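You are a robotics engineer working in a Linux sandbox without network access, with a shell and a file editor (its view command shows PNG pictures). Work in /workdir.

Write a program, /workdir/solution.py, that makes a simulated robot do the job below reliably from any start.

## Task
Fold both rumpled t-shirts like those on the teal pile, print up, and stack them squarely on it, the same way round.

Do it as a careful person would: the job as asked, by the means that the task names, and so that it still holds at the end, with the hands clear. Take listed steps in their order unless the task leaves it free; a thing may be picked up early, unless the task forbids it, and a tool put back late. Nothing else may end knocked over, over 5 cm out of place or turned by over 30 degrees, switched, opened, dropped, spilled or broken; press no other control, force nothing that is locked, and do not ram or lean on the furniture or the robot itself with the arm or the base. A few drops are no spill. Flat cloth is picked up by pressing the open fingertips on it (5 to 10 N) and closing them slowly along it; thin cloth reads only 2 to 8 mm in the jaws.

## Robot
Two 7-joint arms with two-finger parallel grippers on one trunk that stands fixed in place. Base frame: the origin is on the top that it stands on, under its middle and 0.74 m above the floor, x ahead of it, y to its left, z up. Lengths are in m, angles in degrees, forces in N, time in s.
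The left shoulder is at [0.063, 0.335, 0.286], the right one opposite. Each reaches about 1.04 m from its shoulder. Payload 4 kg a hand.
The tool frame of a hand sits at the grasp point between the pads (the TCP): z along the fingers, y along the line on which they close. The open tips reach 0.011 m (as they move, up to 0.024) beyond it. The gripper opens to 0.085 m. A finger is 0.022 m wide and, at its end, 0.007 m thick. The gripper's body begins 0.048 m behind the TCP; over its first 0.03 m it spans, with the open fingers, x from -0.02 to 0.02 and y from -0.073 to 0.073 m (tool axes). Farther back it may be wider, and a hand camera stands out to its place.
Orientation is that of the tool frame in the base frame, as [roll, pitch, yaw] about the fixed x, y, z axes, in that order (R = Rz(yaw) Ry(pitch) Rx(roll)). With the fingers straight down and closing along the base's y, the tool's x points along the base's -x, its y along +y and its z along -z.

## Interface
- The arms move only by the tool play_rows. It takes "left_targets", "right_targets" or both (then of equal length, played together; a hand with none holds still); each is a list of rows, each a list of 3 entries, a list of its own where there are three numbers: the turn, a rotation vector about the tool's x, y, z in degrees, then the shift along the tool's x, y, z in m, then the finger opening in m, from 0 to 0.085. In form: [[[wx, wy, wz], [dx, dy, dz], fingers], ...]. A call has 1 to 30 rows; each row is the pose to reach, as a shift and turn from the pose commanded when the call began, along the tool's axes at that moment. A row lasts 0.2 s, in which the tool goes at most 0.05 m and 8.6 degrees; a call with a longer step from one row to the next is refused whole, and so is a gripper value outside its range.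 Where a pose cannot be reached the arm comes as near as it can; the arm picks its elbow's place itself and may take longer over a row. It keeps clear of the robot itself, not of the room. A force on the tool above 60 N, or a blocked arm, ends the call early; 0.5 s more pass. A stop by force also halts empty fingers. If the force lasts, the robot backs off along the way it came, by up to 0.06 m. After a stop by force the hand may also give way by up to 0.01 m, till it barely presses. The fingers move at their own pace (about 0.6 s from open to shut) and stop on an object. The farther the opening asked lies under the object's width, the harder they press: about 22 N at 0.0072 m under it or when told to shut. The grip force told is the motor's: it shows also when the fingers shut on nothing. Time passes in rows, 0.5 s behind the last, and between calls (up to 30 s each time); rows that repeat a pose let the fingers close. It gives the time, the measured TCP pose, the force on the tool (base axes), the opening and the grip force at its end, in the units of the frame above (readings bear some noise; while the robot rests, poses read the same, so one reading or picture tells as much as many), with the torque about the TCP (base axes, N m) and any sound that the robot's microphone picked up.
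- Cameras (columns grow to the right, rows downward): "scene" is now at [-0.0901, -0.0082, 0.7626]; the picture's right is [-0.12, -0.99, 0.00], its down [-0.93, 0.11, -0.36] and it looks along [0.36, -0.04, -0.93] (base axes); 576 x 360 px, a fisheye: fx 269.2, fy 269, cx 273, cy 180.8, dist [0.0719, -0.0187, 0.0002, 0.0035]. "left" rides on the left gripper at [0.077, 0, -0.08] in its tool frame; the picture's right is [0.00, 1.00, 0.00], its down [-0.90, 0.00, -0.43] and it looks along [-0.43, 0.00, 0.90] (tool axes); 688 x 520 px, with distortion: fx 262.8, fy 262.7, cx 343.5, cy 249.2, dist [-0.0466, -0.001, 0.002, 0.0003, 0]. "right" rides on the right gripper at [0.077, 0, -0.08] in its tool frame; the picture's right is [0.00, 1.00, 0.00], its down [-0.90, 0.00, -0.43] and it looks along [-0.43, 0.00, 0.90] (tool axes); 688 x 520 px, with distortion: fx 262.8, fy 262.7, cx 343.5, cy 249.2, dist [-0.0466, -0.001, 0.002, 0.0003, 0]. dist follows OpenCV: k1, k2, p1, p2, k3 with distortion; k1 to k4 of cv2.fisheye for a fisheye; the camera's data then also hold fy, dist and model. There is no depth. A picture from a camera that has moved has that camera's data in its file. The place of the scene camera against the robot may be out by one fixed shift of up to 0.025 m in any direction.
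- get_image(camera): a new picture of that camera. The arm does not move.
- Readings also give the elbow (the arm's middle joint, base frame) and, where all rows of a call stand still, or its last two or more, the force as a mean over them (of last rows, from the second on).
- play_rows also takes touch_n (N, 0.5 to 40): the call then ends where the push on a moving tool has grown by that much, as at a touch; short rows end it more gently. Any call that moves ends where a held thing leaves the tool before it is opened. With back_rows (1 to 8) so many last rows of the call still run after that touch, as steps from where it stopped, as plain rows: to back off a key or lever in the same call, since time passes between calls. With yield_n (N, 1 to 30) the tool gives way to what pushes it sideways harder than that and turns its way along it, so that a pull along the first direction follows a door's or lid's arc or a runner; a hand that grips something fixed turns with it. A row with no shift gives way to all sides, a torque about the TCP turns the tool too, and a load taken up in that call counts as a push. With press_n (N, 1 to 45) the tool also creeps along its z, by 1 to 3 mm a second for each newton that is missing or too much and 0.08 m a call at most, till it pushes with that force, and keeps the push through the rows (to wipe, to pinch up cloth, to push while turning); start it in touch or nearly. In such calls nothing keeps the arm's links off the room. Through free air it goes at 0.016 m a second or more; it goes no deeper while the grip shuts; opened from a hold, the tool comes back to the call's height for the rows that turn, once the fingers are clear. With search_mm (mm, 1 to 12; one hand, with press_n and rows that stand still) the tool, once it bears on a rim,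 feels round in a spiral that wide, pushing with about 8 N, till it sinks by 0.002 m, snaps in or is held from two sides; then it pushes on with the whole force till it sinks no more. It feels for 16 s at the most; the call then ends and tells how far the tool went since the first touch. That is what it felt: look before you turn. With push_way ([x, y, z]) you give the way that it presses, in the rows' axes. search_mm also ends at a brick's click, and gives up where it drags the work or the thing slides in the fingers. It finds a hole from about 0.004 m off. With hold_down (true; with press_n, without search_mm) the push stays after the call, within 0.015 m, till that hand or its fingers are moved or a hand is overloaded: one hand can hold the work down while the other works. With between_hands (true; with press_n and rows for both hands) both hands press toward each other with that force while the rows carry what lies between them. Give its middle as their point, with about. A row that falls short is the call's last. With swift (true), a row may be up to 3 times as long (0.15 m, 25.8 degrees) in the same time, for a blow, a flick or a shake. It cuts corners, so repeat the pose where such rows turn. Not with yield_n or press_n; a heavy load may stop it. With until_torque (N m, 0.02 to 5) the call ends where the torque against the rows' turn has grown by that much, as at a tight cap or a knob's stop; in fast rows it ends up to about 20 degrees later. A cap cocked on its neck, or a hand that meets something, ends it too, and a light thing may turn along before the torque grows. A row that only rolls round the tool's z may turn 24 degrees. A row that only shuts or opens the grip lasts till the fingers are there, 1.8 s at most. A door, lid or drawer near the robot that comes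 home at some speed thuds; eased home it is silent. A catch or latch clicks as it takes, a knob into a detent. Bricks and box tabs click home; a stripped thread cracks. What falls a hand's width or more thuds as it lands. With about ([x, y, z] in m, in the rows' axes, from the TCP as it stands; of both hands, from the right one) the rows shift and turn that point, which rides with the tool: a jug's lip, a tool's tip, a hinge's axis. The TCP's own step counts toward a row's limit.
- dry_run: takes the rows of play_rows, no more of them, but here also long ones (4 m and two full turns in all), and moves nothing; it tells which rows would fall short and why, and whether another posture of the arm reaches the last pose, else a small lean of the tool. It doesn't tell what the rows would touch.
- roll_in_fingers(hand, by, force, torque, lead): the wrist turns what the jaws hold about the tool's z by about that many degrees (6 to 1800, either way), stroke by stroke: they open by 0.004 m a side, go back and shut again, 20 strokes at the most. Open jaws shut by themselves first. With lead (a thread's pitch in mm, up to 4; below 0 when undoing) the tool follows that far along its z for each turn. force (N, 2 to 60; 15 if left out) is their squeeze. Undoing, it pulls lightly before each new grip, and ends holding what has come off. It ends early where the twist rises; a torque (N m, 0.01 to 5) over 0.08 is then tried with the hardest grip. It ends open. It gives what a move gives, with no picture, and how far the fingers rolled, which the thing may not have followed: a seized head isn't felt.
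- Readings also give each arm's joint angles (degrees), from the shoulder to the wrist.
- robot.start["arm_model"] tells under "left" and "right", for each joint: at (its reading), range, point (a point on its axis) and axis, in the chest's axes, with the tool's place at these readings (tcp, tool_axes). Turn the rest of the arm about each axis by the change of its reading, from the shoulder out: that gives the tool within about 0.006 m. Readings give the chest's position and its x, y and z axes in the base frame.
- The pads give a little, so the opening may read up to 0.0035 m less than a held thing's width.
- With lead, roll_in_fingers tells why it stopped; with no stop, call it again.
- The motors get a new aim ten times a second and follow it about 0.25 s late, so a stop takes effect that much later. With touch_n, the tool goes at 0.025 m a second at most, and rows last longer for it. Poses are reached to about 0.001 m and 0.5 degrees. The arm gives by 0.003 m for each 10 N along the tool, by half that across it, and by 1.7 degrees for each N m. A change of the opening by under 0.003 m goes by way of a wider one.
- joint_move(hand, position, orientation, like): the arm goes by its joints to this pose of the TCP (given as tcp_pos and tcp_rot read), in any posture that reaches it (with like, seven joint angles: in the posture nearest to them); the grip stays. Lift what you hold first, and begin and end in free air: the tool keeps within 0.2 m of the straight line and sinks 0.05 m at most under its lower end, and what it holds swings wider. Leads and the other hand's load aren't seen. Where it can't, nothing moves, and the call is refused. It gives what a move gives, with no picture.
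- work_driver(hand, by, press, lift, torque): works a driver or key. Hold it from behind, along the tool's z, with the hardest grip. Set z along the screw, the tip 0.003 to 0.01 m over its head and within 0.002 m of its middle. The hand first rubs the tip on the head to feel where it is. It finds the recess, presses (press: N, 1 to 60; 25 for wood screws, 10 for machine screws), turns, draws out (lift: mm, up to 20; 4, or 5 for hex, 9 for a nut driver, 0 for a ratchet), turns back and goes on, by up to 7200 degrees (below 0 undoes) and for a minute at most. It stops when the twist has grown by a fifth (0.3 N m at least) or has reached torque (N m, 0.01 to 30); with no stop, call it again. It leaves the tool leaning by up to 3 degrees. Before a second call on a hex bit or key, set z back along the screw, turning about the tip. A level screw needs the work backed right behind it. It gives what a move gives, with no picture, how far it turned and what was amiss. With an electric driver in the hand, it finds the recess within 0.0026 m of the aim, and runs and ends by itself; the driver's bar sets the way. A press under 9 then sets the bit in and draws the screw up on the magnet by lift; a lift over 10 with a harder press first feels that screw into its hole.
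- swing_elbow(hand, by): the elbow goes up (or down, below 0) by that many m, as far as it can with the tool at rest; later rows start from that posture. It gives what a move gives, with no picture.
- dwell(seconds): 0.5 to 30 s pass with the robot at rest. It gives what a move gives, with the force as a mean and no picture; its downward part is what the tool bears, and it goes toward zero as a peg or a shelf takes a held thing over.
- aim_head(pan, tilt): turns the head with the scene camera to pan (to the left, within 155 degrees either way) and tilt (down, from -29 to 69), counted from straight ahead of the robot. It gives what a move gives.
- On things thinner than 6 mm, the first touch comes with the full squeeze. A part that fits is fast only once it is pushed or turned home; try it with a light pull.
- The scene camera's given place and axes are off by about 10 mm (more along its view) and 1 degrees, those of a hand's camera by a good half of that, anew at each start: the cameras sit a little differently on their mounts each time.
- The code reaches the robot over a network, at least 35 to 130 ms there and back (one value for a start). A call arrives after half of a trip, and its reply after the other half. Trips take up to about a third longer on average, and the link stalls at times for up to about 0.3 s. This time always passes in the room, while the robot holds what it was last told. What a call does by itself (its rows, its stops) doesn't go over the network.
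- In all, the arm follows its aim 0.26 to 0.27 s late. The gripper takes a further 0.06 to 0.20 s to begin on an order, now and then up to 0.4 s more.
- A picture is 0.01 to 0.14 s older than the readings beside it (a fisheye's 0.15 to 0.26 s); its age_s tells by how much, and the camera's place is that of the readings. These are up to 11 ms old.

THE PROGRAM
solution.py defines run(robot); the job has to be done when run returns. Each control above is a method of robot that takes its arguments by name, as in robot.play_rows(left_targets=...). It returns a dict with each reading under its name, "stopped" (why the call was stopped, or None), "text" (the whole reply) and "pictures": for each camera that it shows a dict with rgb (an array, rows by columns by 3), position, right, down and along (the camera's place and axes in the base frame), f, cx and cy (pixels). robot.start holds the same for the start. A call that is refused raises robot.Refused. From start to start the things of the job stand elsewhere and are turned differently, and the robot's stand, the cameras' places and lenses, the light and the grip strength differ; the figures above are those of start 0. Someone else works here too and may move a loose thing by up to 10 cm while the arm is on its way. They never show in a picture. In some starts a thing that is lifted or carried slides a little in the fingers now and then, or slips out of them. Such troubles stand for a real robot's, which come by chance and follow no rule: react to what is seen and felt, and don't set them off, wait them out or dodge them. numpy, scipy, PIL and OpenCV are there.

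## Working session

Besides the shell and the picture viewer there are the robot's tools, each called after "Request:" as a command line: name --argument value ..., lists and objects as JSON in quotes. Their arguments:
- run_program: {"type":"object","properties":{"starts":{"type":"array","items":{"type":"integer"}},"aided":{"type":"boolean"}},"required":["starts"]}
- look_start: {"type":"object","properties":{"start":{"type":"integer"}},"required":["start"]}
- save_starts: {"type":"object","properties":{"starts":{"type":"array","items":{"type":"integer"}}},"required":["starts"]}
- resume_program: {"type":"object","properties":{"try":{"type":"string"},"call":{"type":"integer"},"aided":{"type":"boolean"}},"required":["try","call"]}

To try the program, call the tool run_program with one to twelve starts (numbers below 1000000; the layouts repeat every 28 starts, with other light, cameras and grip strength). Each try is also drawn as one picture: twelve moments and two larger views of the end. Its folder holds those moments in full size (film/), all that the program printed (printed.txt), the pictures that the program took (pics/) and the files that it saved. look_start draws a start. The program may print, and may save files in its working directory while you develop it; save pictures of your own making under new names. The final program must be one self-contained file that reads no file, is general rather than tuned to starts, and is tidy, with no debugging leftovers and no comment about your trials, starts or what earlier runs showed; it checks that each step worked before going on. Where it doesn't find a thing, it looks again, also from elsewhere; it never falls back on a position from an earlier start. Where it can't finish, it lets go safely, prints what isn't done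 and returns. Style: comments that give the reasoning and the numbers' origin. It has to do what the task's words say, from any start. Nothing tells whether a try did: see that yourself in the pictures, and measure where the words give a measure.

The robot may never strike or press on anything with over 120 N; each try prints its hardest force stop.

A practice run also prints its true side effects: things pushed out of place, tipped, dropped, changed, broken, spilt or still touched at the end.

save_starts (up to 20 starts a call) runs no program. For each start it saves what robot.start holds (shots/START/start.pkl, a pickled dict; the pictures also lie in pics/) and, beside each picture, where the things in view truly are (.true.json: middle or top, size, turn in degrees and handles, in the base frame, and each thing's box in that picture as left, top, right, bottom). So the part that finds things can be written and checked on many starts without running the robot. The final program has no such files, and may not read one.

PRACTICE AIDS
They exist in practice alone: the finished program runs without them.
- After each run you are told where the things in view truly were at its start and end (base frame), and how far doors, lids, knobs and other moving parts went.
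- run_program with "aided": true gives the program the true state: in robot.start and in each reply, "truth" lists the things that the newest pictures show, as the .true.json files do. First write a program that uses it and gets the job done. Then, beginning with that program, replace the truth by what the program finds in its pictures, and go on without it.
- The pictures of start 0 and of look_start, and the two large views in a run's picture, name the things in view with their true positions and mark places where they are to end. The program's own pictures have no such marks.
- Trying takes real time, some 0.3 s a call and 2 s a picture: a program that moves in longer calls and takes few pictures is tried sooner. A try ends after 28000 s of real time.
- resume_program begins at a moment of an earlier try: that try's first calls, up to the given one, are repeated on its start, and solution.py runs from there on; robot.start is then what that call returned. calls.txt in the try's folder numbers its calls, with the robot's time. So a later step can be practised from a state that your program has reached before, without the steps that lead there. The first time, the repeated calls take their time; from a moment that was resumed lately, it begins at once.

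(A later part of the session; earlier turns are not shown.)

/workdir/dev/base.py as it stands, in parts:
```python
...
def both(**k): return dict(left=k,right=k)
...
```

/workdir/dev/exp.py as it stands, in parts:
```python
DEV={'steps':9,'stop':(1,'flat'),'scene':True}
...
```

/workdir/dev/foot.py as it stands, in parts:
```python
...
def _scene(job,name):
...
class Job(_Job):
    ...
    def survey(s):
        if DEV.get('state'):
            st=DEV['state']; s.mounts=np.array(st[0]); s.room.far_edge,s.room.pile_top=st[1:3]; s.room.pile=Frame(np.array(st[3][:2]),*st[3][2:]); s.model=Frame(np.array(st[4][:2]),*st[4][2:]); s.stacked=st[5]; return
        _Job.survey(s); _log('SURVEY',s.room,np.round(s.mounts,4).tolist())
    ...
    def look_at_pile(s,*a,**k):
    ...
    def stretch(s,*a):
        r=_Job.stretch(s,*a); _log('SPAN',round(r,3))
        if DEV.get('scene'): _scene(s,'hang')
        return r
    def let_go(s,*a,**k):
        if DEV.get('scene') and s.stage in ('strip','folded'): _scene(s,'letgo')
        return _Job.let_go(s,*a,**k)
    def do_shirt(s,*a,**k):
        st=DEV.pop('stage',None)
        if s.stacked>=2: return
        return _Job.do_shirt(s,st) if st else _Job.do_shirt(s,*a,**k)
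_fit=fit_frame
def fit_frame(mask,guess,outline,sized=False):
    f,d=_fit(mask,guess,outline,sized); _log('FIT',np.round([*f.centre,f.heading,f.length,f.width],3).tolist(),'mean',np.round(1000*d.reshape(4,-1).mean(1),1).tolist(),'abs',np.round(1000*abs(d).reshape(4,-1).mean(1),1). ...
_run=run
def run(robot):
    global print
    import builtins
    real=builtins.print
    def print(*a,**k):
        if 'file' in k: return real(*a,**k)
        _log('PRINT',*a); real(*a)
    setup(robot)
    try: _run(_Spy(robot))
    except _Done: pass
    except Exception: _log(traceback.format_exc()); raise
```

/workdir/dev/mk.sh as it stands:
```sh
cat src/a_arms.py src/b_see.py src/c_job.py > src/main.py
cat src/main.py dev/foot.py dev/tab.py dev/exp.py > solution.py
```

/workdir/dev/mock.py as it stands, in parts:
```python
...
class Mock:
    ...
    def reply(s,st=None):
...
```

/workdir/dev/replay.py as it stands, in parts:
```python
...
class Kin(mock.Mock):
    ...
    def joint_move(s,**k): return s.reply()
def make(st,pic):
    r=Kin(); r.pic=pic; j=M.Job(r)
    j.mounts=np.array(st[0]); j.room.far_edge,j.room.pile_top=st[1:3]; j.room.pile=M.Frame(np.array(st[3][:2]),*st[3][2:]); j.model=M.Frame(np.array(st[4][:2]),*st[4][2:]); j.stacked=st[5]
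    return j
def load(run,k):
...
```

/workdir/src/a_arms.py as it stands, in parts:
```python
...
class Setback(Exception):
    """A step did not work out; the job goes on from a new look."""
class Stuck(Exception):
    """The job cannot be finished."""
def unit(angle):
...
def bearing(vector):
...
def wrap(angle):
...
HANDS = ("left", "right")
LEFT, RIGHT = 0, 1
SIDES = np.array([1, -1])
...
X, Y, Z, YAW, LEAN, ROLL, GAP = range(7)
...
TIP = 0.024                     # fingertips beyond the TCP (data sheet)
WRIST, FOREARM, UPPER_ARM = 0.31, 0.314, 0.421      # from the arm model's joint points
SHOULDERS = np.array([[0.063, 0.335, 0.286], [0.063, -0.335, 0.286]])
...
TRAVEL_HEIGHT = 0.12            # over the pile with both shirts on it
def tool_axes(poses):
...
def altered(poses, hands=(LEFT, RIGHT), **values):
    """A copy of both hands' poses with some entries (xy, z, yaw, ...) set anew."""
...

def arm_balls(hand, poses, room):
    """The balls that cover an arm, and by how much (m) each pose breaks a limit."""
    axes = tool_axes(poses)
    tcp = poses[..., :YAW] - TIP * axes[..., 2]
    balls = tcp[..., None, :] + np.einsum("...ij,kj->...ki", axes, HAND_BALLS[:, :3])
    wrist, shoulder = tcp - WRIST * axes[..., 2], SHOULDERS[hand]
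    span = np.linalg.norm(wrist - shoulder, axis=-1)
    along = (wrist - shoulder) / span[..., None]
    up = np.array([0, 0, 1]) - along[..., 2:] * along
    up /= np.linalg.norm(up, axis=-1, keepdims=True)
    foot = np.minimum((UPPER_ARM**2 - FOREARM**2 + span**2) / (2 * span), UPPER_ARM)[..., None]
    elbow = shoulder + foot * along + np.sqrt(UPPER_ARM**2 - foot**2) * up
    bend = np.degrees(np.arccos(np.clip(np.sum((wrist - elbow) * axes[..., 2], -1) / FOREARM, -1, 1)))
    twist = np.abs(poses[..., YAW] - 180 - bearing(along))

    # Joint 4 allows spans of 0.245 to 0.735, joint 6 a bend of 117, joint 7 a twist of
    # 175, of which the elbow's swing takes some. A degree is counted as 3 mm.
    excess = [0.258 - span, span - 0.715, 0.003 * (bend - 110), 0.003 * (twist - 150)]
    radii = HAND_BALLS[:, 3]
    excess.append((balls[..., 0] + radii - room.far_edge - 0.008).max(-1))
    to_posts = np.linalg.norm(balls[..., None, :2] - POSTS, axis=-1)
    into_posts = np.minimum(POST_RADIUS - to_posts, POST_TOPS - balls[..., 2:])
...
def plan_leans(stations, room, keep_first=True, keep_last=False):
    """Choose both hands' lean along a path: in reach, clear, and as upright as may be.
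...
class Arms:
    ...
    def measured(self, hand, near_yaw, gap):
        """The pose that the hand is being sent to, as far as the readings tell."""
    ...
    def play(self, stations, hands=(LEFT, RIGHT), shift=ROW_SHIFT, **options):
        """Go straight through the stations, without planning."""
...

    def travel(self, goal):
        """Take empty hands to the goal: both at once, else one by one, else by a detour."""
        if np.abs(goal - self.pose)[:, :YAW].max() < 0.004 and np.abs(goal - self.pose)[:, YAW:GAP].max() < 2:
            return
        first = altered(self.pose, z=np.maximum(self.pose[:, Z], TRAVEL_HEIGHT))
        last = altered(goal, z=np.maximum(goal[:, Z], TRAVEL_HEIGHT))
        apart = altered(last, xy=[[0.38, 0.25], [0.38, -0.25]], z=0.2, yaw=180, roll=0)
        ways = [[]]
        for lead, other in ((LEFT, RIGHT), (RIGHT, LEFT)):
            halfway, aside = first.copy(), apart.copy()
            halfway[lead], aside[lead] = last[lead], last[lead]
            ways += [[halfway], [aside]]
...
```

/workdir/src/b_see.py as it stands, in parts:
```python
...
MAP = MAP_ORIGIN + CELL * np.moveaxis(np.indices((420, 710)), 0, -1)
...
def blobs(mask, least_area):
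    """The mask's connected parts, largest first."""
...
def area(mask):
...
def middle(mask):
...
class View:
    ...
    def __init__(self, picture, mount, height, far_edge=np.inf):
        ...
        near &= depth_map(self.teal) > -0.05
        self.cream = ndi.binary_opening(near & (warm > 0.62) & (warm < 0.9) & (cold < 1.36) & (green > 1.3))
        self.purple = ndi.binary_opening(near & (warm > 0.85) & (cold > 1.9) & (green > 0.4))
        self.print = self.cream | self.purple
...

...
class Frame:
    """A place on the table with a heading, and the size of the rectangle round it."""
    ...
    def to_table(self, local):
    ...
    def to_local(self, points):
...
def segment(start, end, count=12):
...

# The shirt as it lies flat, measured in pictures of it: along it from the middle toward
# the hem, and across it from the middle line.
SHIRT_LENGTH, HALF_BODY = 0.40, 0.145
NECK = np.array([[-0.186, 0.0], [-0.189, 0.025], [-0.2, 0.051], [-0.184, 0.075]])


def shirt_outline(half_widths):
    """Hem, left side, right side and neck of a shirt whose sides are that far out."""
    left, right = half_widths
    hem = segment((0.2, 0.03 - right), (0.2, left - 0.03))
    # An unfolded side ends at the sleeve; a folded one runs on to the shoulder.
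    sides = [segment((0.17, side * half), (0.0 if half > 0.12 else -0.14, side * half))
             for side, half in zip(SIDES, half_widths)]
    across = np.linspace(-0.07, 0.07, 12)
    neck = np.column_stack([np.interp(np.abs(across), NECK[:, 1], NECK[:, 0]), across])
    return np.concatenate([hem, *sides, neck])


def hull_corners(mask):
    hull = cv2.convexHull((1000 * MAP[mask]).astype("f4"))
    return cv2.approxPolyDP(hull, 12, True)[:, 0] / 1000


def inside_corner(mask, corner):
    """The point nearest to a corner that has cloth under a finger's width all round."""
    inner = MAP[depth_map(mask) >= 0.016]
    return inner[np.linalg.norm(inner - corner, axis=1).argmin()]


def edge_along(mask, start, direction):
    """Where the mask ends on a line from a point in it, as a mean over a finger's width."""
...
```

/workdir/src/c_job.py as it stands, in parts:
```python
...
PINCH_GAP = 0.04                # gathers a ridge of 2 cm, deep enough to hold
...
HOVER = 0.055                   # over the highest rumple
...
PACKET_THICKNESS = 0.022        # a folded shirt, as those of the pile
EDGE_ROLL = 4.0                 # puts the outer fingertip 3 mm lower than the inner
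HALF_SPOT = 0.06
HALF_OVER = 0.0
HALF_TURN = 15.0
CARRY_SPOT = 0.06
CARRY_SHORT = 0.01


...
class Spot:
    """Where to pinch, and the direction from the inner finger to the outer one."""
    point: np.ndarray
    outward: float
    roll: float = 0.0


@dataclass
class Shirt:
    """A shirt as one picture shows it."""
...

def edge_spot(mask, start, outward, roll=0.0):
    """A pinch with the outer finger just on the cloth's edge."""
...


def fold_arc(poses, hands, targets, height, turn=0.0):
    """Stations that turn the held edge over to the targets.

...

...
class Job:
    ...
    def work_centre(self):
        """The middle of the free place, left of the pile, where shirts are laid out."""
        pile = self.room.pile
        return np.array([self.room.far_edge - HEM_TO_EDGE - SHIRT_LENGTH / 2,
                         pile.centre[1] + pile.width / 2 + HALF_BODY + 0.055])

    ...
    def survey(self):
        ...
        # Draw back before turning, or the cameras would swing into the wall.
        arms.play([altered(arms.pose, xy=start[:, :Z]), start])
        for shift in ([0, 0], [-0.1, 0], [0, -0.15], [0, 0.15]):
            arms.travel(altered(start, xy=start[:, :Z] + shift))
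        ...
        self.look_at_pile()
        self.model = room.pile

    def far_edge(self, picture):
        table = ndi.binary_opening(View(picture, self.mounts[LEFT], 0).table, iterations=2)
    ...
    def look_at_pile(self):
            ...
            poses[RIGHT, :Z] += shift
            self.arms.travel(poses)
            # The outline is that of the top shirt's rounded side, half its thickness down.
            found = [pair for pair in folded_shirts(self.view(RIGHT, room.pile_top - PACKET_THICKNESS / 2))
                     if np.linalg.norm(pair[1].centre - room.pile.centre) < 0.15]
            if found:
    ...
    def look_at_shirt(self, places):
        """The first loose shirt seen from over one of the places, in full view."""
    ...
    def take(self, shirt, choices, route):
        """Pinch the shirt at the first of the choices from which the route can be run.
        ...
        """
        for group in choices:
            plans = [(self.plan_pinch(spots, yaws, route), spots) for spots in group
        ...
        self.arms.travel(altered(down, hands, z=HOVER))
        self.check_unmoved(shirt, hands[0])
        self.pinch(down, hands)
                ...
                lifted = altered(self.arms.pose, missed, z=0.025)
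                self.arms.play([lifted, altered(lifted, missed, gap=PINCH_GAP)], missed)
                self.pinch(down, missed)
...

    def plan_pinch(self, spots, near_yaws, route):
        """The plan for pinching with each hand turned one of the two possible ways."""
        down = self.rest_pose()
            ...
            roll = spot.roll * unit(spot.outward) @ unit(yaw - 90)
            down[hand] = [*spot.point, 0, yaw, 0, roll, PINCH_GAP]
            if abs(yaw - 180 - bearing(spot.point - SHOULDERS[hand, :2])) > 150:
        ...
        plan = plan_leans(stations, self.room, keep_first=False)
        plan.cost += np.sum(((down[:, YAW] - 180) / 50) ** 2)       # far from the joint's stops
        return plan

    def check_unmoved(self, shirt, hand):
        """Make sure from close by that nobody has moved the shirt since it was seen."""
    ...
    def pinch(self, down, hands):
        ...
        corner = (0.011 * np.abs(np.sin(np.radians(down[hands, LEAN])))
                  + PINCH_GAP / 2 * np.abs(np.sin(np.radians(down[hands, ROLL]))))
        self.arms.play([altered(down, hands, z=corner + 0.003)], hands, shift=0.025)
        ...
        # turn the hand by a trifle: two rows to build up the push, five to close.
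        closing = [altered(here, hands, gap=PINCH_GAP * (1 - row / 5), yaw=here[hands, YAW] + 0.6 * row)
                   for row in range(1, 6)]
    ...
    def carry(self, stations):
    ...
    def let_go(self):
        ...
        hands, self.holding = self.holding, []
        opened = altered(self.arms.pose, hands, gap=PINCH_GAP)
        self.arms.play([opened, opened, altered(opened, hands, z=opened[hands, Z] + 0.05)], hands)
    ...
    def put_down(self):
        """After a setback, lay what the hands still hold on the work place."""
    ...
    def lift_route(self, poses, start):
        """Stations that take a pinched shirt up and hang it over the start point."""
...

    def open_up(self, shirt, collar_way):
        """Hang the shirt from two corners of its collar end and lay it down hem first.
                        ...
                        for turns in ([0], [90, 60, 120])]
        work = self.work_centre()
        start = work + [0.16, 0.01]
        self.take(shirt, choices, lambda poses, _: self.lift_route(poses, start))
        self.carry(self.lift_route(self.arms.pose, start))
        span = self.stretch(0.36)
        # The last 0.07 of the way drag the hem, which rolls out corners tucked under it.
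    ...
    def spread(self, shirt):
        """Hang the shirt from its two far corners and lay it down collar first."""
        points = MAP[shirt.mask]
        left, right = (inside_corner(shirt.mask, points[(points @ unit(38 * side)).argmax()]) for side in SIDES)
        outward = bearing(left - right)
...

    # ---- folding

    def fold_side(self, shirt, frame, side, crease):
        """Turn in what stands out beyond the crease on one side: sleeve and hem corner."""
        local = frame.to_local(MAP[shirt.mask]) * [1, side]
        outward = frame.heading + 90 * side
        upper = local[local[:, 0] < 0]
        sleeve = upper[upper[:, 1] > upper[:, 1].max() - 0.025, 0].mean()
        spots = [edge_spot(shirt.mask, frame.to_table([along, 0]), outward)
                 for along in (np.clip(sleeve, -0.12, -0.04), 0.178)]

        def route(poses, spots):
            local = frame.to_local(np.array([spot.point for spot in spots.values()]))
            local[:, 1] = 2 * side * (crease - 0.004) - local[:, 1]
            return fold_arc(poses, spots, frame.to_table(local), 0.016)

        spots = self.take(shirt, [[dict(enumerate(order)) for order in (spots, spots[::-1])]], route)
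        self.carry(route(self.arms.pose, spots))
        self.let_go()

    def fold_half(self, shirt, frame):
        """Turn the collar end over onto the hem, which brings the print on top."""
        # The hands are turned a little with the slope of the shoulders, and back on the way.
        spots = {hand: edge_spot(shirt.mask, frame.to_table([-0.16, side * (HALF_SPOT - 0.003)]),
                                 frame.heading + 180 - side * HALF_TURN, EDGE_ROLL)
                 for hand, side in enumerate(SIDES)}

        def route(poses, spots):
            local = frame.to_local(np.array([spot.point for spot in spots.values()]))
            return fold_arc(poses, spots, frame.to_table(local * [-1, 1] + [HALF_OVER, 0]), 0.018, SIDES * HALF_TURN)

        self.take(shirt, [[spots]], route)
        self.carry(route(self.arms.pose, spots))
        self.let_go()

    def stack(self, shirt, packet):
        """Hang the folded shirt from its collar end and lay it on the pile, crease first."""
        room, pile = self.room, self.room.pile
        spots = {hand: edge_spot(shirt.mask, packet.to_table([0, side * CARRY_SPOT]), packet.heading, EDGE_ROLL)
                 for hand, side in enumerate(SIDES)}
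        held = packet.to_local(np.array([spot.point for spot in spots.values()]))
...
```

View /tmp/a.png

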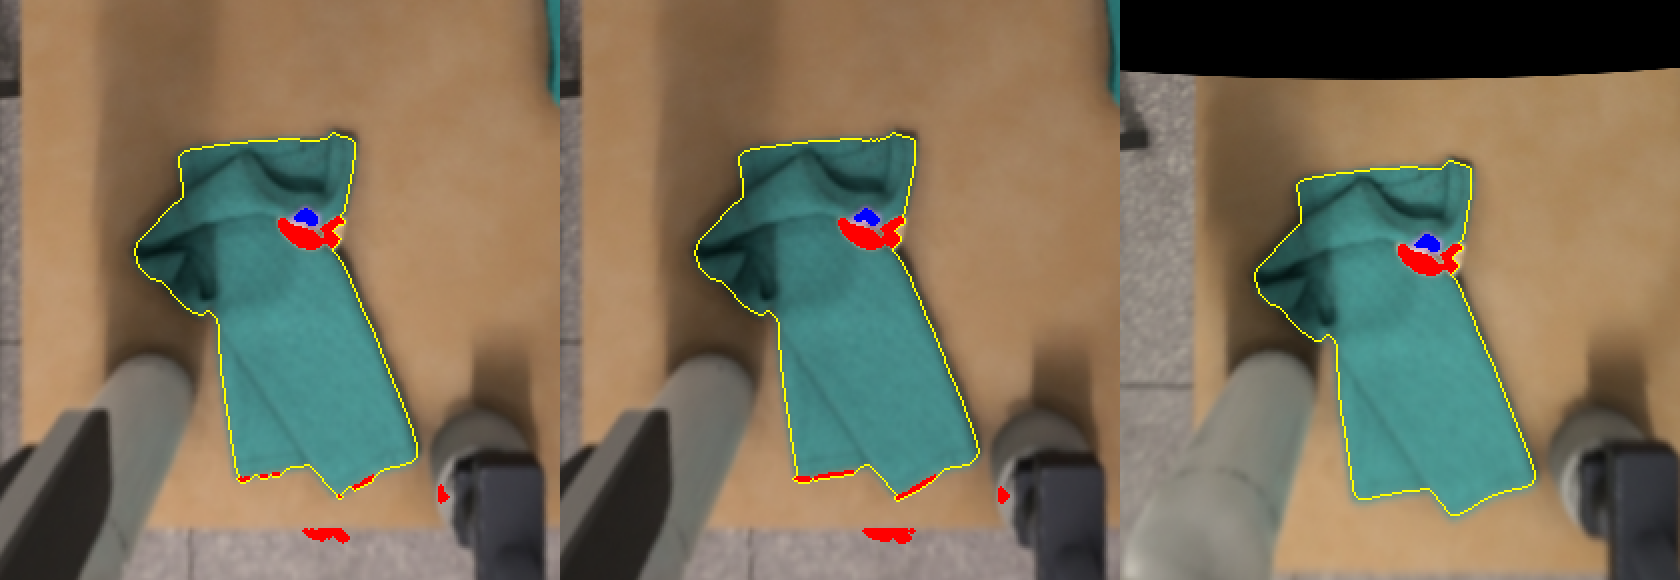

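```bash
cd /workdir && python3 - <<'E'
import re
def sub(f,a,b):
    s=open(f).read(); assert s.count(a)==1,(f,a,s.count(a)); open(f,'w').write(s.replace(a,b))
A='src/a_arms.py'; B='src/b_see.py'; C='src/c_job.py'
s=open(A).read()
i=s.index('    def travel(self, goal):')
s=s[:i]+'''    def way_to(self, goal):
        """A path for empty hands: both at once, else one by one, else by a detour."""
        first = altered(self.pose, z=np.maximum(self.pose[:, Z], TRAVEL_HEIGHT))
        last = altered(goal, z=np.maximum(goal[:, Z], TRAVEL_HEIGHT))
        apart = altered(last, xy=[[0.38, 0.25], [0.38, -0.25]], z=0.2, yaw=180, roll=0)
        ways = [[]]
        for lead, other in ((LEFT, RIGHT), (RIGHT, LEFT)):
            halfway, aside = first.copy(), apart.copy()
            halfway[lead], aside[lead] = last[lead], last[lead]
            ways += [[halfway], [aside]]
        for way in ways + [[apart]]:
            stations = [self.pose, first, *way, last, goal]
            stations = [self.pose] + [now for before, now in zip(stations, stations[1:]) if (now != before).any()]
            plan = plan_leans(stations, self.room, keep_last=True)
            if plan.fits and np.isfinite(plan.cost):
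                return [*plan.path[1:-1], goal]
        return None

    def travel(self, goal):
        """Take empty hands to the goal, unless they are there."""
        if np.abs(goal - self.pose)[:, :YAW].max() > 0.004 or np.abs(goal - self.pose)[:, YAW:GAP].max() > 2:
            path = self.way_to(goal)
            if path is None:
                raise Setback("there is no clear way for the hands")
            self.play(path)

    def square_up(self):
        """Bring each arm back into an upright plane, with the hand staying where it is.

        The elbow drifts sideways from move to move, until joint 1 runs into its stop.
        """
        for hand, name in enumerate(HANDS):
            joints = self.reply[name + "_joint angles"]
            if abs(joints[2]) < 30:
                continue
            wrist = self.pose[hand, :YAW] - (TIP + WRIST) * tool_axes(self.pose[hand])[:, 2]
            reach = wrist - SHOULDERS[hand]
            elbow = elbow_for(hand, wrist)
            upper, fore = (np.degrees(np.arctan2(link[:2] @ unit(bearing(reach)), link[2]))
                           for link in (elbow - SHOULDERS[hand], wrist - elbow))
            like = [-SIDES[hand] * bearing(reach), upper, 0, fore - upper, 0, 180 - fore,
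                    SIDES[hand] * (180 + bearing(reach) - self.pose[hand, YAW])]
            try:
                self.reply = self.robot.joint_move(hand=name, position=self.reply[name + "_tcp_pos"],
                                                   orientation=self.reply[name + "_tcp_rot"],
                                                   like=[float(angle) for angle in like])
            except self.robot.Refused:
                continue
            self.pose[hand] = self.measured(hand, self.pose[hand, YAW], self.pose[hand, GAP])
'''
open(A,'w').write(s)
sub(A,'''def arm_balls(hand, poses, room):
''','''def elbow_for(hand, wrist):
    """The elbow's place when it is as high as it can be."""
    span = np.linalg.norm(wrist - SHOULDERS[hand], axis=-1, keepdims=True)
    along = (wrist - SHOULDERS[hand]) / span
    up = np.array([0, 0, 1]) - along[..., 2:] * along
    up /= np.linalg.norm(up, axis=-1, keepdims=True)
    foot = np.minimum((UPPER_ARM**2 - FOREARM**2 + span**2) / (2 * span), UPPER_ARM)
    return SHOULDERS[hand] + foot * along + np.sqrt(UPPER_ARM**2 - foot**2) * up


def arm_balls(hand, poses, room):
''')
sub(A,'''    span = np.linalg.norm(wrist - shoulder, axis=-1)
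    along = (wrist - shoulder) / span[..., None]
    up = np.array([0, 0, 1]) - along[..., 2:] * along
    up /= np.linalg.norm(up, axis=-1, keepdims=True)
    foot = np.minimum((UPPER_ARM**2 - FOREARM**2 + span**2) / (2 * span), UPPER_ARM)[..., None]
    elbow = shoulder + foot * along + np.sqrt(UPPER_ARM**2 - foot**2) * up
''','''    span, elbow = np.linalg.norm(wrist - shoulder, axis=-1), elbow_for(hand, wrist)
''')
sub(A,"180 - bearing(along))","180 - bearing(wrist - shoulder))")

sub(B,'''        self.cream = ndi.binary_opening(near & (warm > 0.62) & (warm < 0.9) & (cold < 1.36) & (green > 1.3))
''','''        # A blurred border of teal and brown has the hue of cream, but is no brighter than both.
        around = cv2.blur(green * self.teal, (61, 61)) / (cv2.blur(self.teal.astype("f4"), (61, 61)) + 1e-6)
        bright = green > np.maximum(1.3, 1.25 * around)
        self.cream = ndi.binary_opening(near & bright & (warm > 0.62) & (warm < 0.9) & (cold < 1.36))
''')
s=open(B).read()
i=s.index('# The shirt as it lies flat'); k=s.index('def hull_corners')
s=s[:i]+'''# The shirt as it lies flat, measured in pictures of it: along it from the middle toward
# the hem, and across it from the middle line.
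HALF_LENGTH, HALF_BODY = 0.195, 0.14
NECK = np.array([[-0.182, 0.0], [-0.185, 0.027], [-0.195, 0.047], [-0.15, 0.12]])


def neck_line(across):
    return np.interp(np.abs(across), NECK[:, 1], NECK[:, 0])


def shirt_outline(half_widths):
    """Hem, left side, right side and neck of a shirt whose sides are that far out."""
    left, right = half_widths
    hem = segment((HALF_LENGTH, 0.03 - right), (HALF_LENGTH, left - 0.03))
    # An unfolded side ends at the sleeve; a folded one runs on to the shoulder.
    sides = [segment((0.16, side * half), (0.0 if half > 0.12 else -0.14, side * half))
             for side, half in zip(SIDES, half_widths)]
    across = np.linspace(0.025 - right, left - 0.025, 12)
    return np.concatenate([hem, *sides, np.column_stack([neck_line(across), across])])


def fit_shirt(mask, heading, half_widths):
    """The shirt's frame, and how deep its four edges lie in the mask, point by point."""
    guess = Frame(middle(mask), heading)
    guess.centre = guess.to_table([0, (half_widths[1] - half_widths[0]) / 2])
    frame, depths = fit_frame(mask, guess, lambda _: shirt_outline(half_widths))
    return frame, depths.reshape(4, -1)


'''+s[k:]
s=s.replace('''def edge_along(''','''def end_corners(mask, way):
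    """The corners of the end that points that way: the left one and the right one."""
    # Less than 45 degrees, so that a sleeve counts for less than the hem's corner.
    points = MAP[mask]
    return [inside_corner(mask, points[(points @ unit(way + 38 * side)).argmax()]) for side in SIDES]


def edge_along(''')
open(B,'w').write(s)

s=open(C).read()
s=s.replace('SHIRT_LENGTH / 2','HALF_LENGTH').replace('HALF_BODY + 0.055]','HALF_BODY + 0.06]')
s=s.replace('''HALF_SPOT = 0.06
HALF_OVER = 0.0
HALF_TURN = 15.0
CARRY_SPOT = 0.06
CARRY_SHORT = 0.01
''','''EDGE_GAP = 0.03
SIDE_LOSS = (0.02, 0.012)
HALF_LOSS = 0.03
HALF_TURN = 15.0
CARRY_END = 1
CARRY_OUT = -0.003
CARRY_GAP = 0.04
CARRY_SHIFT = 0.01
''')
s=s.replace('''    roll: float = 0.0


@dataclass
class Shirt''','''    gap: float = PINCH_GAP
    roll: float = 0.0


@dataclass
class Shirt''')
i=s.index('def edge_spot('); k=s.index('def fold_arc')
s=s[:i]+'''def edge_spot(mask, start, outward, gap, beyond=0.0, roll=0.0):
    """A pinch with the outer finger at the cloth's edge, or that far beyond it."""
    return Spot(edge_along(mask, start, outward) + (beyond - gap / 2) * unit(outward), outward, gap, roll)


def corner_choices(left, right):
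    """Ways to pinch two corners: best along the line between them, which keeps it straight."""
    outward = bearing(left - right)
    # A hand can only lean across its closing line, as a long reach needs.
    return [[{LEFT: Spot(left, outward + turn), RIGHT: Spot(right, outward + 180)} for turn in turns]
            for turns in ([0], [90, 60, 120])]


'''+s[k:]
s=s.replace('''        arms.play([altered(arms.pose, xy=start[:, :Z]), start])
''','''        arms.play([altered(arms.pose, xy=start[:, :Z])])
        arms.square_up()
        arms.play([start])
''')
s=s.replace('''                self.arms.travel(poses)
                view = self.view(hand)
''','''                self.arms.travel(poses)
                self.arms.square_up()
                view = self.view(hand)
''')
i=s.index('        for group in choices:'); k=s.index('        self.check_unmoved(shirt, hands[0])')
s=s[:i]+'''        spots, down, way = self.choose_pinch(choices, route)
        hands = list(spots)
        self.arms.play(way)
'''+s[k:]
s=s.replace('''altered(lifted, missed, gap=PINCH_GAP)''','''altered(lifted, missed, gap=down[missed, GAP])''')
s=s.replace('''    def plan_pinch(self, spots, near_yaws, route):
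''','''    def choose_pinch(self, choices, route):
        """The spots, the poses at them and the way there: the cheapest of the first group."""
        for group in choices:
            plans = [(self.plan_pinch(spots, yaws, route), spots) for spots in group
                     for yaws in itertools.product((90, 270), repeat=len(spots))]
            for plan, spots in sorted((pair for pair in plans if pair[0]), key=lambda pair: pair[0].cost):
                down = next(poses for poses in plan.path if poses[list(spots), Z].max() < 1e-6)
                way = self.arms.way_to(altered(down, spots, z=HOVER))
                if way is not None:
                    return spots, down, way
        raise Setback("the cloth is out of reach")

    def plan_pinch(self, spots, near_yaws, route):
''')
s=s.replace("yaw, 0, roll, PINCH_GAP]","yaw, 0, roll, spot.gap]")
s=s.replace('''# far from the joint's stops
        return plan
''','''# far from the joint's stops
        return plan if plan.fits else None
''')
s=s.replace("+ PINCH_GAP / 2 * np.abs(np.sin(np.radians(down[hands, ROLL]))))","+ down[hands, GAP] / 2 * np.abs(np.sin(np.radians(down[hands, ROLL]))))")
s=s.replace("gap=PINCH_GAP * (1 - row / 5)","gap=here[hands, GAP] * (1 - row / 5)")
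s=s.replace("opened = altered(self.arms.pose, hands, gap=PINCH_GAP)","opened = altered(self.arms.pose, hands, gap=0.035)")
i=s.index('    def open_up(self'); k=s.index('        work = self.work_centre()\n        start = work + [0.16')
s=s[:i]+'''    def collar_choices(self, shirt):
        """Pairs of corners at the collar end, in the hands that turn the print to the robot."""
        centre = middle(shirt.mask)
        parts = blobs(shirt.view.purple & shirt.mask, 0.0002) or blobs(shirt.print, 0.0001)
        if parts:
            chest = middle(parts[0])
        else:       # face down, only the outline tells where the collar is
            fits = [fit_shirt(shirt.mask, heading, [HALF_BODY] * 2) for heading in range(0, 360, 45)]
            chest = min(fits, key=lambda fit: np.abs(fit[1]).mean())[0].to_table([-0.11, 0])
        way = bearing(chest - centre)
        # Shoulders and sleeves are within 0.21 of the chest. The wider apart and the
        # nearer to the collar end two corners are, the more surely the rest falls open.
        corners = [corner for corner in hull_corners(shirt.mask) if np.linalg.norm(corner - chest) < 0.21]
        pairs = sorted(itertools.combinations(corners, 2),
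                       key=lambda pair: -np.linalg.norm(pair[0] - pair[1]) - 0.6 * np.mean(pair, 0) @ unit(way))
        to_left = unit(way + (90 if parts else -90))
        for pair in pairs[:3]:
            yield from corner_choices(*sorted((inside_corner(shirt.mask, corner) for corner in pair),
                                              key=lambda point: -point @ to_left))
        # Where the arms would have to cross, hanging it by a side makes a quarter turn first.
        for side in SIDES:
            yield from corner_choices(*sorted(end_corners(shirt.mask, way + 90 * side), key=lambda point: -point[1]))

    def open_up(self, shirt):
        """Hang the shirt from two corners of its collar end and lay it down hem first.

        It is laid toward the robot, so that the print goes down and the hem lies open
        at the far side.
        """
'''+s[k:]
s=s.replace("self.take(shirt, choices, lambda poses, _: self.lift_route(poses, start))","self.take(shirt, self.collar_choices(shirt), lambda poses, _: self.lift_route(poses, start))")
i=s.index('        points = MAP[shirt.mask]\n        left, right'); k=s.index('        self.carry(self.lift_route(self.arms.pose, start))\n        span = self.stretch(0.32)')
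s=s[:i]+'''        work = self.work_centre()
        start = work - [0.13, 0]
        self.take(shirt, corner_choices(*end_corners(shirt.mask, 0)), lambda poses, _: self.lift_route(poses, start))
'''+s[k:]
i=s.index('    # ---- folding'); k=s.index('def run(robot)')
s=s[:i]+'''    # ---- folding

    def side_spots(self, shirt, frame, side):
        """Where sleeve and hem corner stand out beyond the crease, and where they are to go."""
        local = frame.to_local(MAP[shirt.mask]) * [1, side]
        upper = local[local[:, 0] < 0]
        sleeve = upper[upper[:, 1] > upper[:, 1].max() - 0.025, 0].mean()
        moves = []
        for along, loss in zip((np.clip(sleeve, -0.12, -0.04), HALF_LENGTH - 0.02), SIDE_LOSS):
            spot = edge_spot(shirt.mask, frame.to_table([along, 0]), frame.heading + 90 * side, EDGE_GAP, 0.002)
            # What ends at the fingertips is the cloth that was under the inner finger.
            held = side * frame.to_local(spot.point)[1] - EDGE_GAP / 2
            if held > self.crease:
                moves.append((spot, frame.to_table([along, side * (2 * self.crease + loss - held)])))
        return moves

    def fold_side(self, shirt, moves):
        """Turn the pinched edge in over the crease."""
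        orders = list(itertools.permutations((LEFT, RIGHT), len(moves)))

        def route(poses, spots):
            return fold_arc(poses, spots, [target for _, target in moves], 0.014)

        spots = self.take(shirt, [[dict(zip(hands, (spot for spot, _ in moves))) for hands in orders]], route)
        self.carry(route(self.arms.pose, spots))
        self.let_go()

    def fold_half(self, shirt, frame, half_width):
        """Turn the collar end over onto the hem, which brings the print on top."""
        # The hands are turned a little with the slope of the shoulders, and back on the way.
        spots = {hand: edge_spot(shirt.mask, frame.to_table([-0.155, side * (half_width - 0.027)]),
                                 frame.heading + 180 - side * HALF_TURN, PINCH_GAP, roll=EDGE_ROLL)
                 for hand, side in enumerate(SIDES)}

        def route(poses, spots):
            local = frame.to_local(np.array([spot.point for spot in spots.values()]))
            local[:, 0] = -local[:, 0].mean() - HALF_LOSS
            return fold_arc(poses, spots, frame.to_table(local), 0.018, SIDES * HALF_TURN)

        self.take(shirt, [[spots]], route)
        self.carry(route(self.arms.pose, spots))
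        self.let_go()

    def stack(self, shirt, packet):
        """Hang the folded shirt from one end and lay it on the pile, the other end first."""
        room, pile, end = self.room, self.room.pile, CARRY_END
        spots = {hand: edge_spot(shirt.mask, packet.to_table([0, side * (packet.width / 2 - 0.022)]),
                                 packet.heading + 90 - 90 * end, CARRY_GAP, CARRY_OUT, EDGE_ROLL)
                 for hand, side in enumerate(SIDES)}
        held = packet.to_local(np.array([spot.point for spot in spots.values()]))
        hang = end * held[:, 0].mean() + packet.length / 2 - CARRY_SHIFT
        top = room.pile_top

        def route(poses, _):
            def station(frame, back, height):
                return altered(poses, xy=frame.to_table(held - [end * back, 0]), z=height, roll=0,
                               yaw=poses[:, YAW] + wrap(frame.heading - packet.heading))

            clear = top + hang + 0.04
            stations = [station(packet, 0.03, 0.08), station(packet, 0.6 * hang, 0.85 * hang),
                        station(packet, hang, clear), station(pile, hang + CARRY_SHIFT, clear)]
            return stations + [station(pile, hang * (1 - part) + CARRY_SHIFT, top + 0.012 + (hang - 0.015) * (1 - part**1.5))
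                               for part in np.linspace(0, 1, 9)]

        self.take(shirt, [[spots]], route)
        self.carry(route(self.arms.pose, spots))
        self.let_go()
        room.pile_top += PACKET_THICKNESS

    # ---- one shirt from rumpled to stacked

    def next_step(self, shirt, stage):
        """Do what the shirt's look calls for; returns the stage that should then be reached."""
        if stage == "open":
            self.spread(shirt)
            return "flat"
        if stage == "folded":
            guess = Frame(middle(shirt.mask), 0, self.model.length, self.model.width)
            packet, _ = fit_frame(shirt.mask, guess, rectangle, sized=True)
            if packet.length < 0.25:
                self.look_at_pile()
                self.stack(shirt, packet)
                return "stacked"
        if stage != "rumpled" and area(shirt.print) < 0.0003:
            widths = [HALF_BODY] if stage == "flat" else [HALF_BODY, self.crease]
            frame, depths = min((fit_shirt(shirt.mask, 0, halves) for halves in itertools.product(widths, repeat=2)),
                                key=lambda fit: np.abs(fit[1]).mean())
            if depths.mean(1).min() > -0.017 and np.abs(depths[[0, 3]]).mean(1).max() < 0.012:
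                for side in (-1, 1):
                    moves = self.side_spots(shirt, frame, side)
                    if moves:
                        self.fold_side(shirt, moves)
                        return "sides"
                frame.centre = frame.to_table([0, (depths[1].mean() - depths[2].mean()) / 2])
                self.fold_half(shirt, frame, self.crease + depths[1:3].mean())
                return "folded"
        self.open_up(shirt)
        return "open"

    def do_shirt(self, stage="rumpled"):
        work = self.work_centre()
        elsewhere = [np.array(place) for place in ((0.18, -0.55), (0.18, 0.15), (0.45, -0.6), (0.2, -0.2))]
        places = [work, *elsewhere]
        setbacks = 0
        for _ in range(24):
            try:
                shirt = self.look_at_shirt(places)
                stage, setbacks = self.next_step(shirt, stage), 0
                if stage == "stacked":
                    self.stacked += 1
                    return
            except Setback as setback:
                print(f"Setback: {setback}.")
                setbacks += 1
                if setbacks > 1 or (self.holding and stage == "open"):
                    stage = "rumpled"
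                self.put_down()
        raise Stuck("a shirt would not lie right")


'''+s[k:]
s=s.replace('''        self.model = room.pile
''','''        self.model = room.pile
        self.crease = self.model.width / 2
''')
open(C,'w').write(s)

s=open('dev/foot.py').read()
s=s.replace("s.stacked=st[5]; return","s.stacked=st[5]; s.crease=s.model.width/2; return")
s=s.replace("np.round(1000*d.reshape(4,-1).mean(1),1).tolist(),'abs',np.round(1000*abs(d).reshape(4,-1).mean(1),1).tolist())","np.round(1000*d.reshape(4,-1).mean(1)).astype(int).tolist(),'abs',np.round(1000*abs(d).reshape(4,-1).mean(1)).astype(int).tolist())")
s=s.replace("if DEV.get('scene') and s.stage in ('strip','folded'): _scene(s,'letgo')","if DEV.get('scene') and s.stage in ('folded',): _scene(s,'letgo')")
s=s.replace("        if DEV.get('scene'): _scene(s,'hang')\n","")
s=s.replace("        if s.stacked>=2: return\n","        if s.stacked>=DEV.get('shirts',2): return\n")
open('dev/foot.py','w').write(s)
s=open('dev/replay.py').read().replace("j.stacked=st[5]","j.stacked=st[5]; j.crease=j.model.width/2"); open('dev/replay.py','w').write(s)
E
sh dev/mk.sh; cat > /tmp/t.py <<'E'
import sys; sys.path[:0]=['dev']
from replay import *
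import time
M.Job.check_unmoved=lambda *a:None
op=M.Job.pinch
def pinch(s,down,hands): print('    pinch',hands,np.round(down[hands][:,[0,1,3,4,5,6]],3).tolist()); op(s,down,hands)
M.Job.pinch=pinch
ol=M.Job.let_go
def lg(s): print('    to',np.round(s.arms.pose[s.holding,:3],3).tolist()); ol(s)
M.Job.let_go=lg
fs=M.fit_shirt
def f2(m,h,w):
    f,d=fs(m,h,w); print('    fit',np.round(w,3),np.round([*f.centre,f.heading],3),np.round(1000*d.mean(1)),np.round(1000*abs(d).mean(1))); return f,d
M.fit_shirt=f2
M.Job.look_at_pile=lambda s:None
for run,ks in (('014_start2',range(9)),('014_start9',range(9)),('014_start5',(0,6,7,8,9))):
    for k in ks:
        j,sh,stage=load(run,k); stage={'one side':'sides','strip':'sides'}.get(stage,stage); t=time.process_time()
        print(run,k,stage,round(M.area(sh.print),4))
        try: print('  ->',j.next_step(sh,stage),round(time.process_time()-t,1))
        except M.Setback as e: print('  SETBACK',e)
E
python3 /tmp/t.py
```

```text
014_start2 0 rumpled 0.0015
    pinch [0, 1] [[0.272, 0.252, 212.347, -10.0, 0.0, 0.04], [0.386, 0.072, 212.347, 0.0, 0.0, 0.04]]
    to [[0.195, 0.21, 0.015], [0.195, -0.016, 0.015]]
  -> open 0.3
014_start2 1 open 0.0001
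    pinch [0, 1] [[0.416, 0.224, 189.224, 0.0, 0.0, 0.04], [0.454, -0.01, 189.224, 0.0, 0.0, 0.04]]
    to [[0.569, 0.211, 0.011], [0.569, -0.037, 0.011]]
  -> flat 0.3
014_start2 2 flat 0.0
    fit [0.14 0.14] [0.391 0.083 0.148] [-0.  1. -1. -0.] [1. 3. 3. 3.]
    pinch [1, 0] [[0.31, -0.071, 180.148, 0.0, 0.0, 0.03], [0.566, -0.033, 180.148, 15.0, 0.0, 0.03]]
    to [[0.309, 0.032, 0.014], [0.566, 0.004, 0.014]]
  -> sides 0.3
014_start2 3 sides 0.0
    fit [0.14 0.14] [0.393 0.12  9.637] [-11. -51. -11. -11.] [15. 51. 12. 13.]
    fit [0.14  0.085] [ 0.394  0.079 -3.832] [ -1.  -1. -17.  -4.] [ 2.  2. 17.  5.]
    fit [0.085 0.14 ] [ 0.398  0.153 -4.034] [ -1. -10.  -0.  -9.] [ 2. 14.  1. 16.]
    fit [0.085 0.085] [ 0.395  0.097 -0.699] [-0. 35.  2. -5.] [ 1. 35.  3.  7.]
    pinch [0, 1] [[0.318, 0.239, 176.168, 0.0, 0.0, 0.03], [0.577, 0.187, 176.168, 20.0, 0.0, 0.03]]
    to [[0.311, 0.135, 0.014], [0.574, 0.145, 0.014]]
  -> sides 0.6
014_start2 4 sides 0.0
    fit [0.14 0.14] [0.4   0.091 1.741] [-19. -87. -70. -14.] [20. 87. 70. 14.]
    fit [0.14  0.085] [  0.387   0.037 -15.433] [-28.  -6. -73.  -8.] [29.  9. 73.  9.]
    fit [0.085 0.14 ] [0.395 0.138 9.665] [-28. -71. -10.  -7.] [28. 71. 11.  9.]
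    fit [0.085 0.085] [ 0.4    0.082 -0.181] [ -1. -17. -28.  -1.] [ 2. 17. 28.  2.]
    fit [0.14 0.14] [0.4   0.091 1.741] [-19. -87. -70. -14.] [20. 87. 70. 14.]
    fit [0.14 0.14] [ 0.395  0.05  41.265] [-45. -56. -29. -94.] [46. 56. 30. 94.]
    fit [0.14 0.14] [ 3.4800e-01 -4.1000e-02  8.6161e+01] [  -1.  -12.    1. -244.] [  2.  15.  37. 244.]
    fit [0.14 0.14] [4.18000e-01 1.54000e-01 1.74406e+02] [ -35.   -5. -148.  -32.] [ 36.   6. 148.  37.]
    fit [0.14 0.14] [4.1000e-01 7.0000e-02 1.7769e+02] [-13. -94. -59. -21.] [15. 94. 59. 22.]
    fit [0.14 0.14] [4.13000e-01 4.10000e-02 1.86776e+02] [ -35. -135.  -14.  -21.] [ 36. 135.  15.  21.]
    fit [0.14 0.14] [3.57000e-01 2.22000e-01 2.69764e+02] [  -0.    0.  -13. -245.] [  1.  38.  15. 245.]
    fit [0.14 0.14] [3.92000e-01 2.50000e-02 3.49778e+02] [ -49.   -3. -152.  -18.] [ 50.   5. 152.  24.]
    pinch [0, 1] [[0.24, 0.146, 265.575, 0.0, 0.0, 0.04], [0.576, 0.12, 265.575, 45.0, 0.0, 0.04]]
    to [[0.195, 0.27, 0.015], [0.195, -0.076, 0.015]]
  -> open 5.1
014_start2 5 folded 0.0003
  SETBACK the cloth is out of reach
014_start2 6 rumpled 0.0002
    pinch [0, 1] [[0.236, -0.4, 245.937, -10.0, 0.0, 0.04], [0.262, -0.65, 185.937, 0.0, 0.0, 0.04]]
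    to [[0.195, 0.229, 0.015], [0.195, -0.035, 0.015]]
  -> open 1.9
014_start2 7 open 0.0
    pinch [0, 1] [[0.406, 0.222, 182.675, 0.0, 0.0, 0.04], [0.416, 0.008, 182.675, 0.0, 0.0, 0.04]]
    to [[0.569, 0.2, 0.011], [0.569, -0.026, 0.011]]
  -> flat 0.3
014_start2 8 flat 0.0
    fit [0.14 0.14] [ 0.394  0.087 -0.931] [-1. -0.  1. -3.] [1. 2. 2. 6.]
    pinch [0, 1] [[0.314, -0.118, 179.069, 5.0, 0.0, 0.03], [0.567, -0.037, 179.069, 15.0, 0.0, 0.03]]
    to [[0.318, 0.089, 0.014], [0.568, 0.008, 0.014]]
  -> sides 0.4
014_start9 0 rumpled 0.0015
    pinch [0, 1] [[0.178, 0.326, 209.268, -30.0, 0.0, 0.04], [0.28, 0.144, 209.268, 0.0, 0.0, 0.04]]
    to [[0.147, 0.206, 0.015], [0.147, -0.015, 0.015]]
  -> open 0.4
014_start9 1 open 0.0
    pinch [0, 1] [[0.382, 0.19, 184.764, 0.0, 0.0, 0.04], [0.4, -0.026, 184.764, 0.0, 0.0, 0.04]]
    to [[0.521, 0.2, 0.011], [0.521, -0.029, 0.011]]
  -> flat 0.2
014_start9 2 flat 0.0
    fit [0.14 0.14] [ 0.341  0.077 -1.091] [-1. -3. -4. -9.] [1. 3. 4. 9.]
    pinch [1, 0] [[0.274, -0.058, 178.909, 0.0, 0.0, 0.03], [0.514, -0.042, 178.909, 15.0, 0.0, 0.03]]
    to [[0.275, 0.01, 0.014], [0.514, -0.007, 0.014]]
  -> sides 0.3
014_start9 3 open 0.0
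    pinch [0, 1] [[0.386, 0.224, 185.618, 0.0, 0.0, 0.04], [0.41, -0.02, 185.618, 0.0, 0.0, 0.04]]
    to [[0.521, 0.214, 0.011], [0.521, -0.043, 0.011]]
  -> flat 0.3
014_start9 4 flat 0.0
    fit [0.14 0.14] [0.34  0.082 0.182] [-2.  0. -0. -7.] [2. 2. 3. 7.]
    pinch [1, 0] [[0.268, -0.092, 180.182, 0.0, 0.0, 0.03], [0.515, -0.033, 180.182, 15.0, 0.0, 0.03]]
    to [[0.267, 0.051, 0.014], [0.515, 0.002, 0.014]]
  -> sides 0.3
014_start9 5 open 0.0
    pinch [0, 1] [[0.416, 0.216, 176.743, 0.0, 0.0, 0.04], [0.402, -0.03, 176.743, 0.0, 0.0, 0.04]]
    to [[0.521, 0.214, 0.011], [0.521, -0.044, 0.011]]
  -> flat 0.3
014_start9 6 flat 0.0
    fit [0.14 0.14] [0.339 0.081 0.064] [-1.  0. -1. -3.] [1. 2. 3. 4.]
    pinch [0, 1] [[0.248, -0.074, 180.064, 0.0, 0.0, 0.03], [0.514, -0.035, 180.064, 15.0, 0.0, 0.03]]
    to [[0.248, 0.032, 0.014], [0.514, 0.002, 0.014]]
  -> sides 0.3
014_start9 7 sides 0.0
    fit [0.14 0.14] [ 0.342  0.142 -0.029] [ -8. -72.  -1. -15.] [ 9. 72.  1. 19.]
    fit [0.14  0.085] [ 0.342  0.07  -1.974] [ -2.  -0. -22.  -5.] [ 2.  1. 22.  5.]
    fit [0.085 0.14 ] [ 0.344  0.145 -1.666] [ -1.  -8.  -1. -10.] [ 2. 17.  1. 16.]
    fit [0.085 0.085] [0.343 0.1   2.765] [-1. 26.  9. -7.] [ 2. 26. 11.  7.]
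    fit [0.14 0.14] [ 0.342  0.142 -0.029] [ -8. -72.  -1. -15.] [ 9. 72.  1. 19.]
    fit [0.14 0.14] [0.342 0.119 9.337] [-12. -57.  -8. -12.] [15. 57. 10. 13.]
    fit [0.14 0.14] [3.65000e-01 1.17000e-01 1.65708e+02] [-10. -11. -37. -12.] [11. 12. 37. 12.]
    fit [0.14 0.14] [3.52000e-01 7.30000e-02 1.54255e+02] [ -8. -31.  -7. -33.] [ 9. 31.  9. 34.]
    fit [0.14 0.14] [3.63000e-01 1.27000e-01 1.69233e+02] [-13.  -7. -41.  -8.] [14.  8. 41. 10.]
    fit [0.14 0.14] [3.54000e-01 1.11000e-01 1.81308e+02] [-13. -40. -10.  -3.] [14. 40. 12.  7.]
    fit [0.14 0.14] [3.54000e-01 1.11000e-01 1.81303e+02] [-13. -41. -10.  -3.] [14. 41. 12.  7.]
    fit [0.14 0.14] [3.47000e-01 9.20000e-02 3.47315e+02] [-16.  -6. -66.  -3.] [17.  8. 66.  6.]
    pinch [0, 1] [[0.228, 0.226, 261.924, 20.0, 0.0, 0.04], [0.524, 0.184, 261.924, 20.0, 0.0, 0.04]]
    to [[0.147, 0.25, 0.015], [0.147, -0.059, 0.015]]
  -> open 2.6
014_start9 8 sides 0.0
    fit [0.14 0.14] [  0.333   0.029 -13.417] [ -48.   -6. -152.  -25.] [ 48.   7. 152.  28.]
    fit [0.14  0.085] [  0.335   0.031 -14.686] [-27.  -6. -86.  -7.] [27.  8. 86. 10.]
    fit [0.085 0.14 ] [ 0.346  0.161 -0.972] [-23. -98.  -2. -14.] [23. 98.  3. 18.]
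    fit [0.085 0.085] [ 0.346  0.107 -2.328] [ -6. -44.  -9.  -4.] [ 6. 44.  9.  5.]
    fit [0.14 0.14] [  0.333   0.029 -13.417] [ -48.   -6. -152.  -25.] [ 48.   7. 152.  28.]
    fit [0.14 0.14] [0.345 0.145 5.411] [ -50. -148.   -7.  -22.] [ 50. 148.   9.  23.]
    fit [0.14 0.14] [ 2.9400e-01 -4.3000e-02  8.5746e+01] [  -1.  -23.   -1. -258.] [  1.  25.  37. 258.]
    fit [0.14 0.14] [3.64000e-01 1.61000e-01 1.68599e+02] [ -53.   -3. -164.  -28.] [ 54.   4. 164.  34.]
    fit [0.14 0.14] [3.53000e-01 6.90000e-02 1.76559e+02] [ -22. -107.  -60.  -20.] [ 22. 107.  60.  20.]
    fit [0.14 0.14] [3.53000e-01 8.00000e-03 1.76323e+02] [ -47. -167.   -1.  -40.] [ 48. 167.   1.  45.]
    fit [0.14 0.14] [4.12000e-01 2.19000e-01 2.63304e+02] [  -1.  -18.   -8. -253.] [  1.  20.  38. 253.]
    fit [0.14 0.14] [3.36000e-01 1.30000e-02 3.53459e+02] [ -43.   -1. -160.  -40.] [ 43.   1. 160.  45.]
    pinch [0, 1] [[0.18, 0.146, 84.655, -10.0, 0.0, 0.04], [0.522, 0.114, 264.655, 15.0, 0.0, 0.04]]
    to [[0.147, 0.272, 0.015], [0.147, -0.082, 0.015]]
  -> open 2.8
014_start5 0 rumpled 0.0015
    pinch [0, 1] [[0.204, 0.326, 208.74, -25.0, 0.0, 0.04], [0.306, 0.14, 208.74, 0.0, 0.0, 0.04]]
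    to [[0.193, 0.261, 0.015], [0.193, 0.036, 0.015]]
  -> open 0.4
014_start5 6 rumpled 0.0015
    pinch [0, 1] [[0.204, 0.326, 208.74, -25.0, 0.0, 0.04], [0.306, 0.14, 208.74, 0.0, 0.0, 0.04]]
    to [[0.193, 0.261, 0.015], [0.193, 0.036, 0.015]]
  -> open 0.4
014_start5 7 open 0.0047
    pinch [0, 1] [[0.35, 0.35, 186.297, 0.0, 0.0, 0.04], [0.382, 0.06, 186.297, 0.0, 0.0, 0.04]]
    to [[0.567, 0.29, 0.011], [0.567, -0.014, 0.011]]
  -> flat 0.3
014_start5 8 flat 0.0068
    pinch [0, 1] [[0.316, 0.286, 104.036, 40.0, 0.0, 0.04], [0.404, 0.308, 104.036, -10.0, 0.0, 0.04]]
    to [[0.193, 0.25, 0.015], [0.193, 0.046, 0.015]]
  -> open 0.6
014_start5 9 open 0.0002
    pinch [0, 1] [[0.44, 0.23, 166.633, 0.0, 0.0, 0.04], [0.392, 0.028, 166.633, 0.0, 0.0, 0.04]]
    to [[0.567, 0.248, 0.011], [0.567, 0.029, 0.011]]
  -> flat 0.4
```

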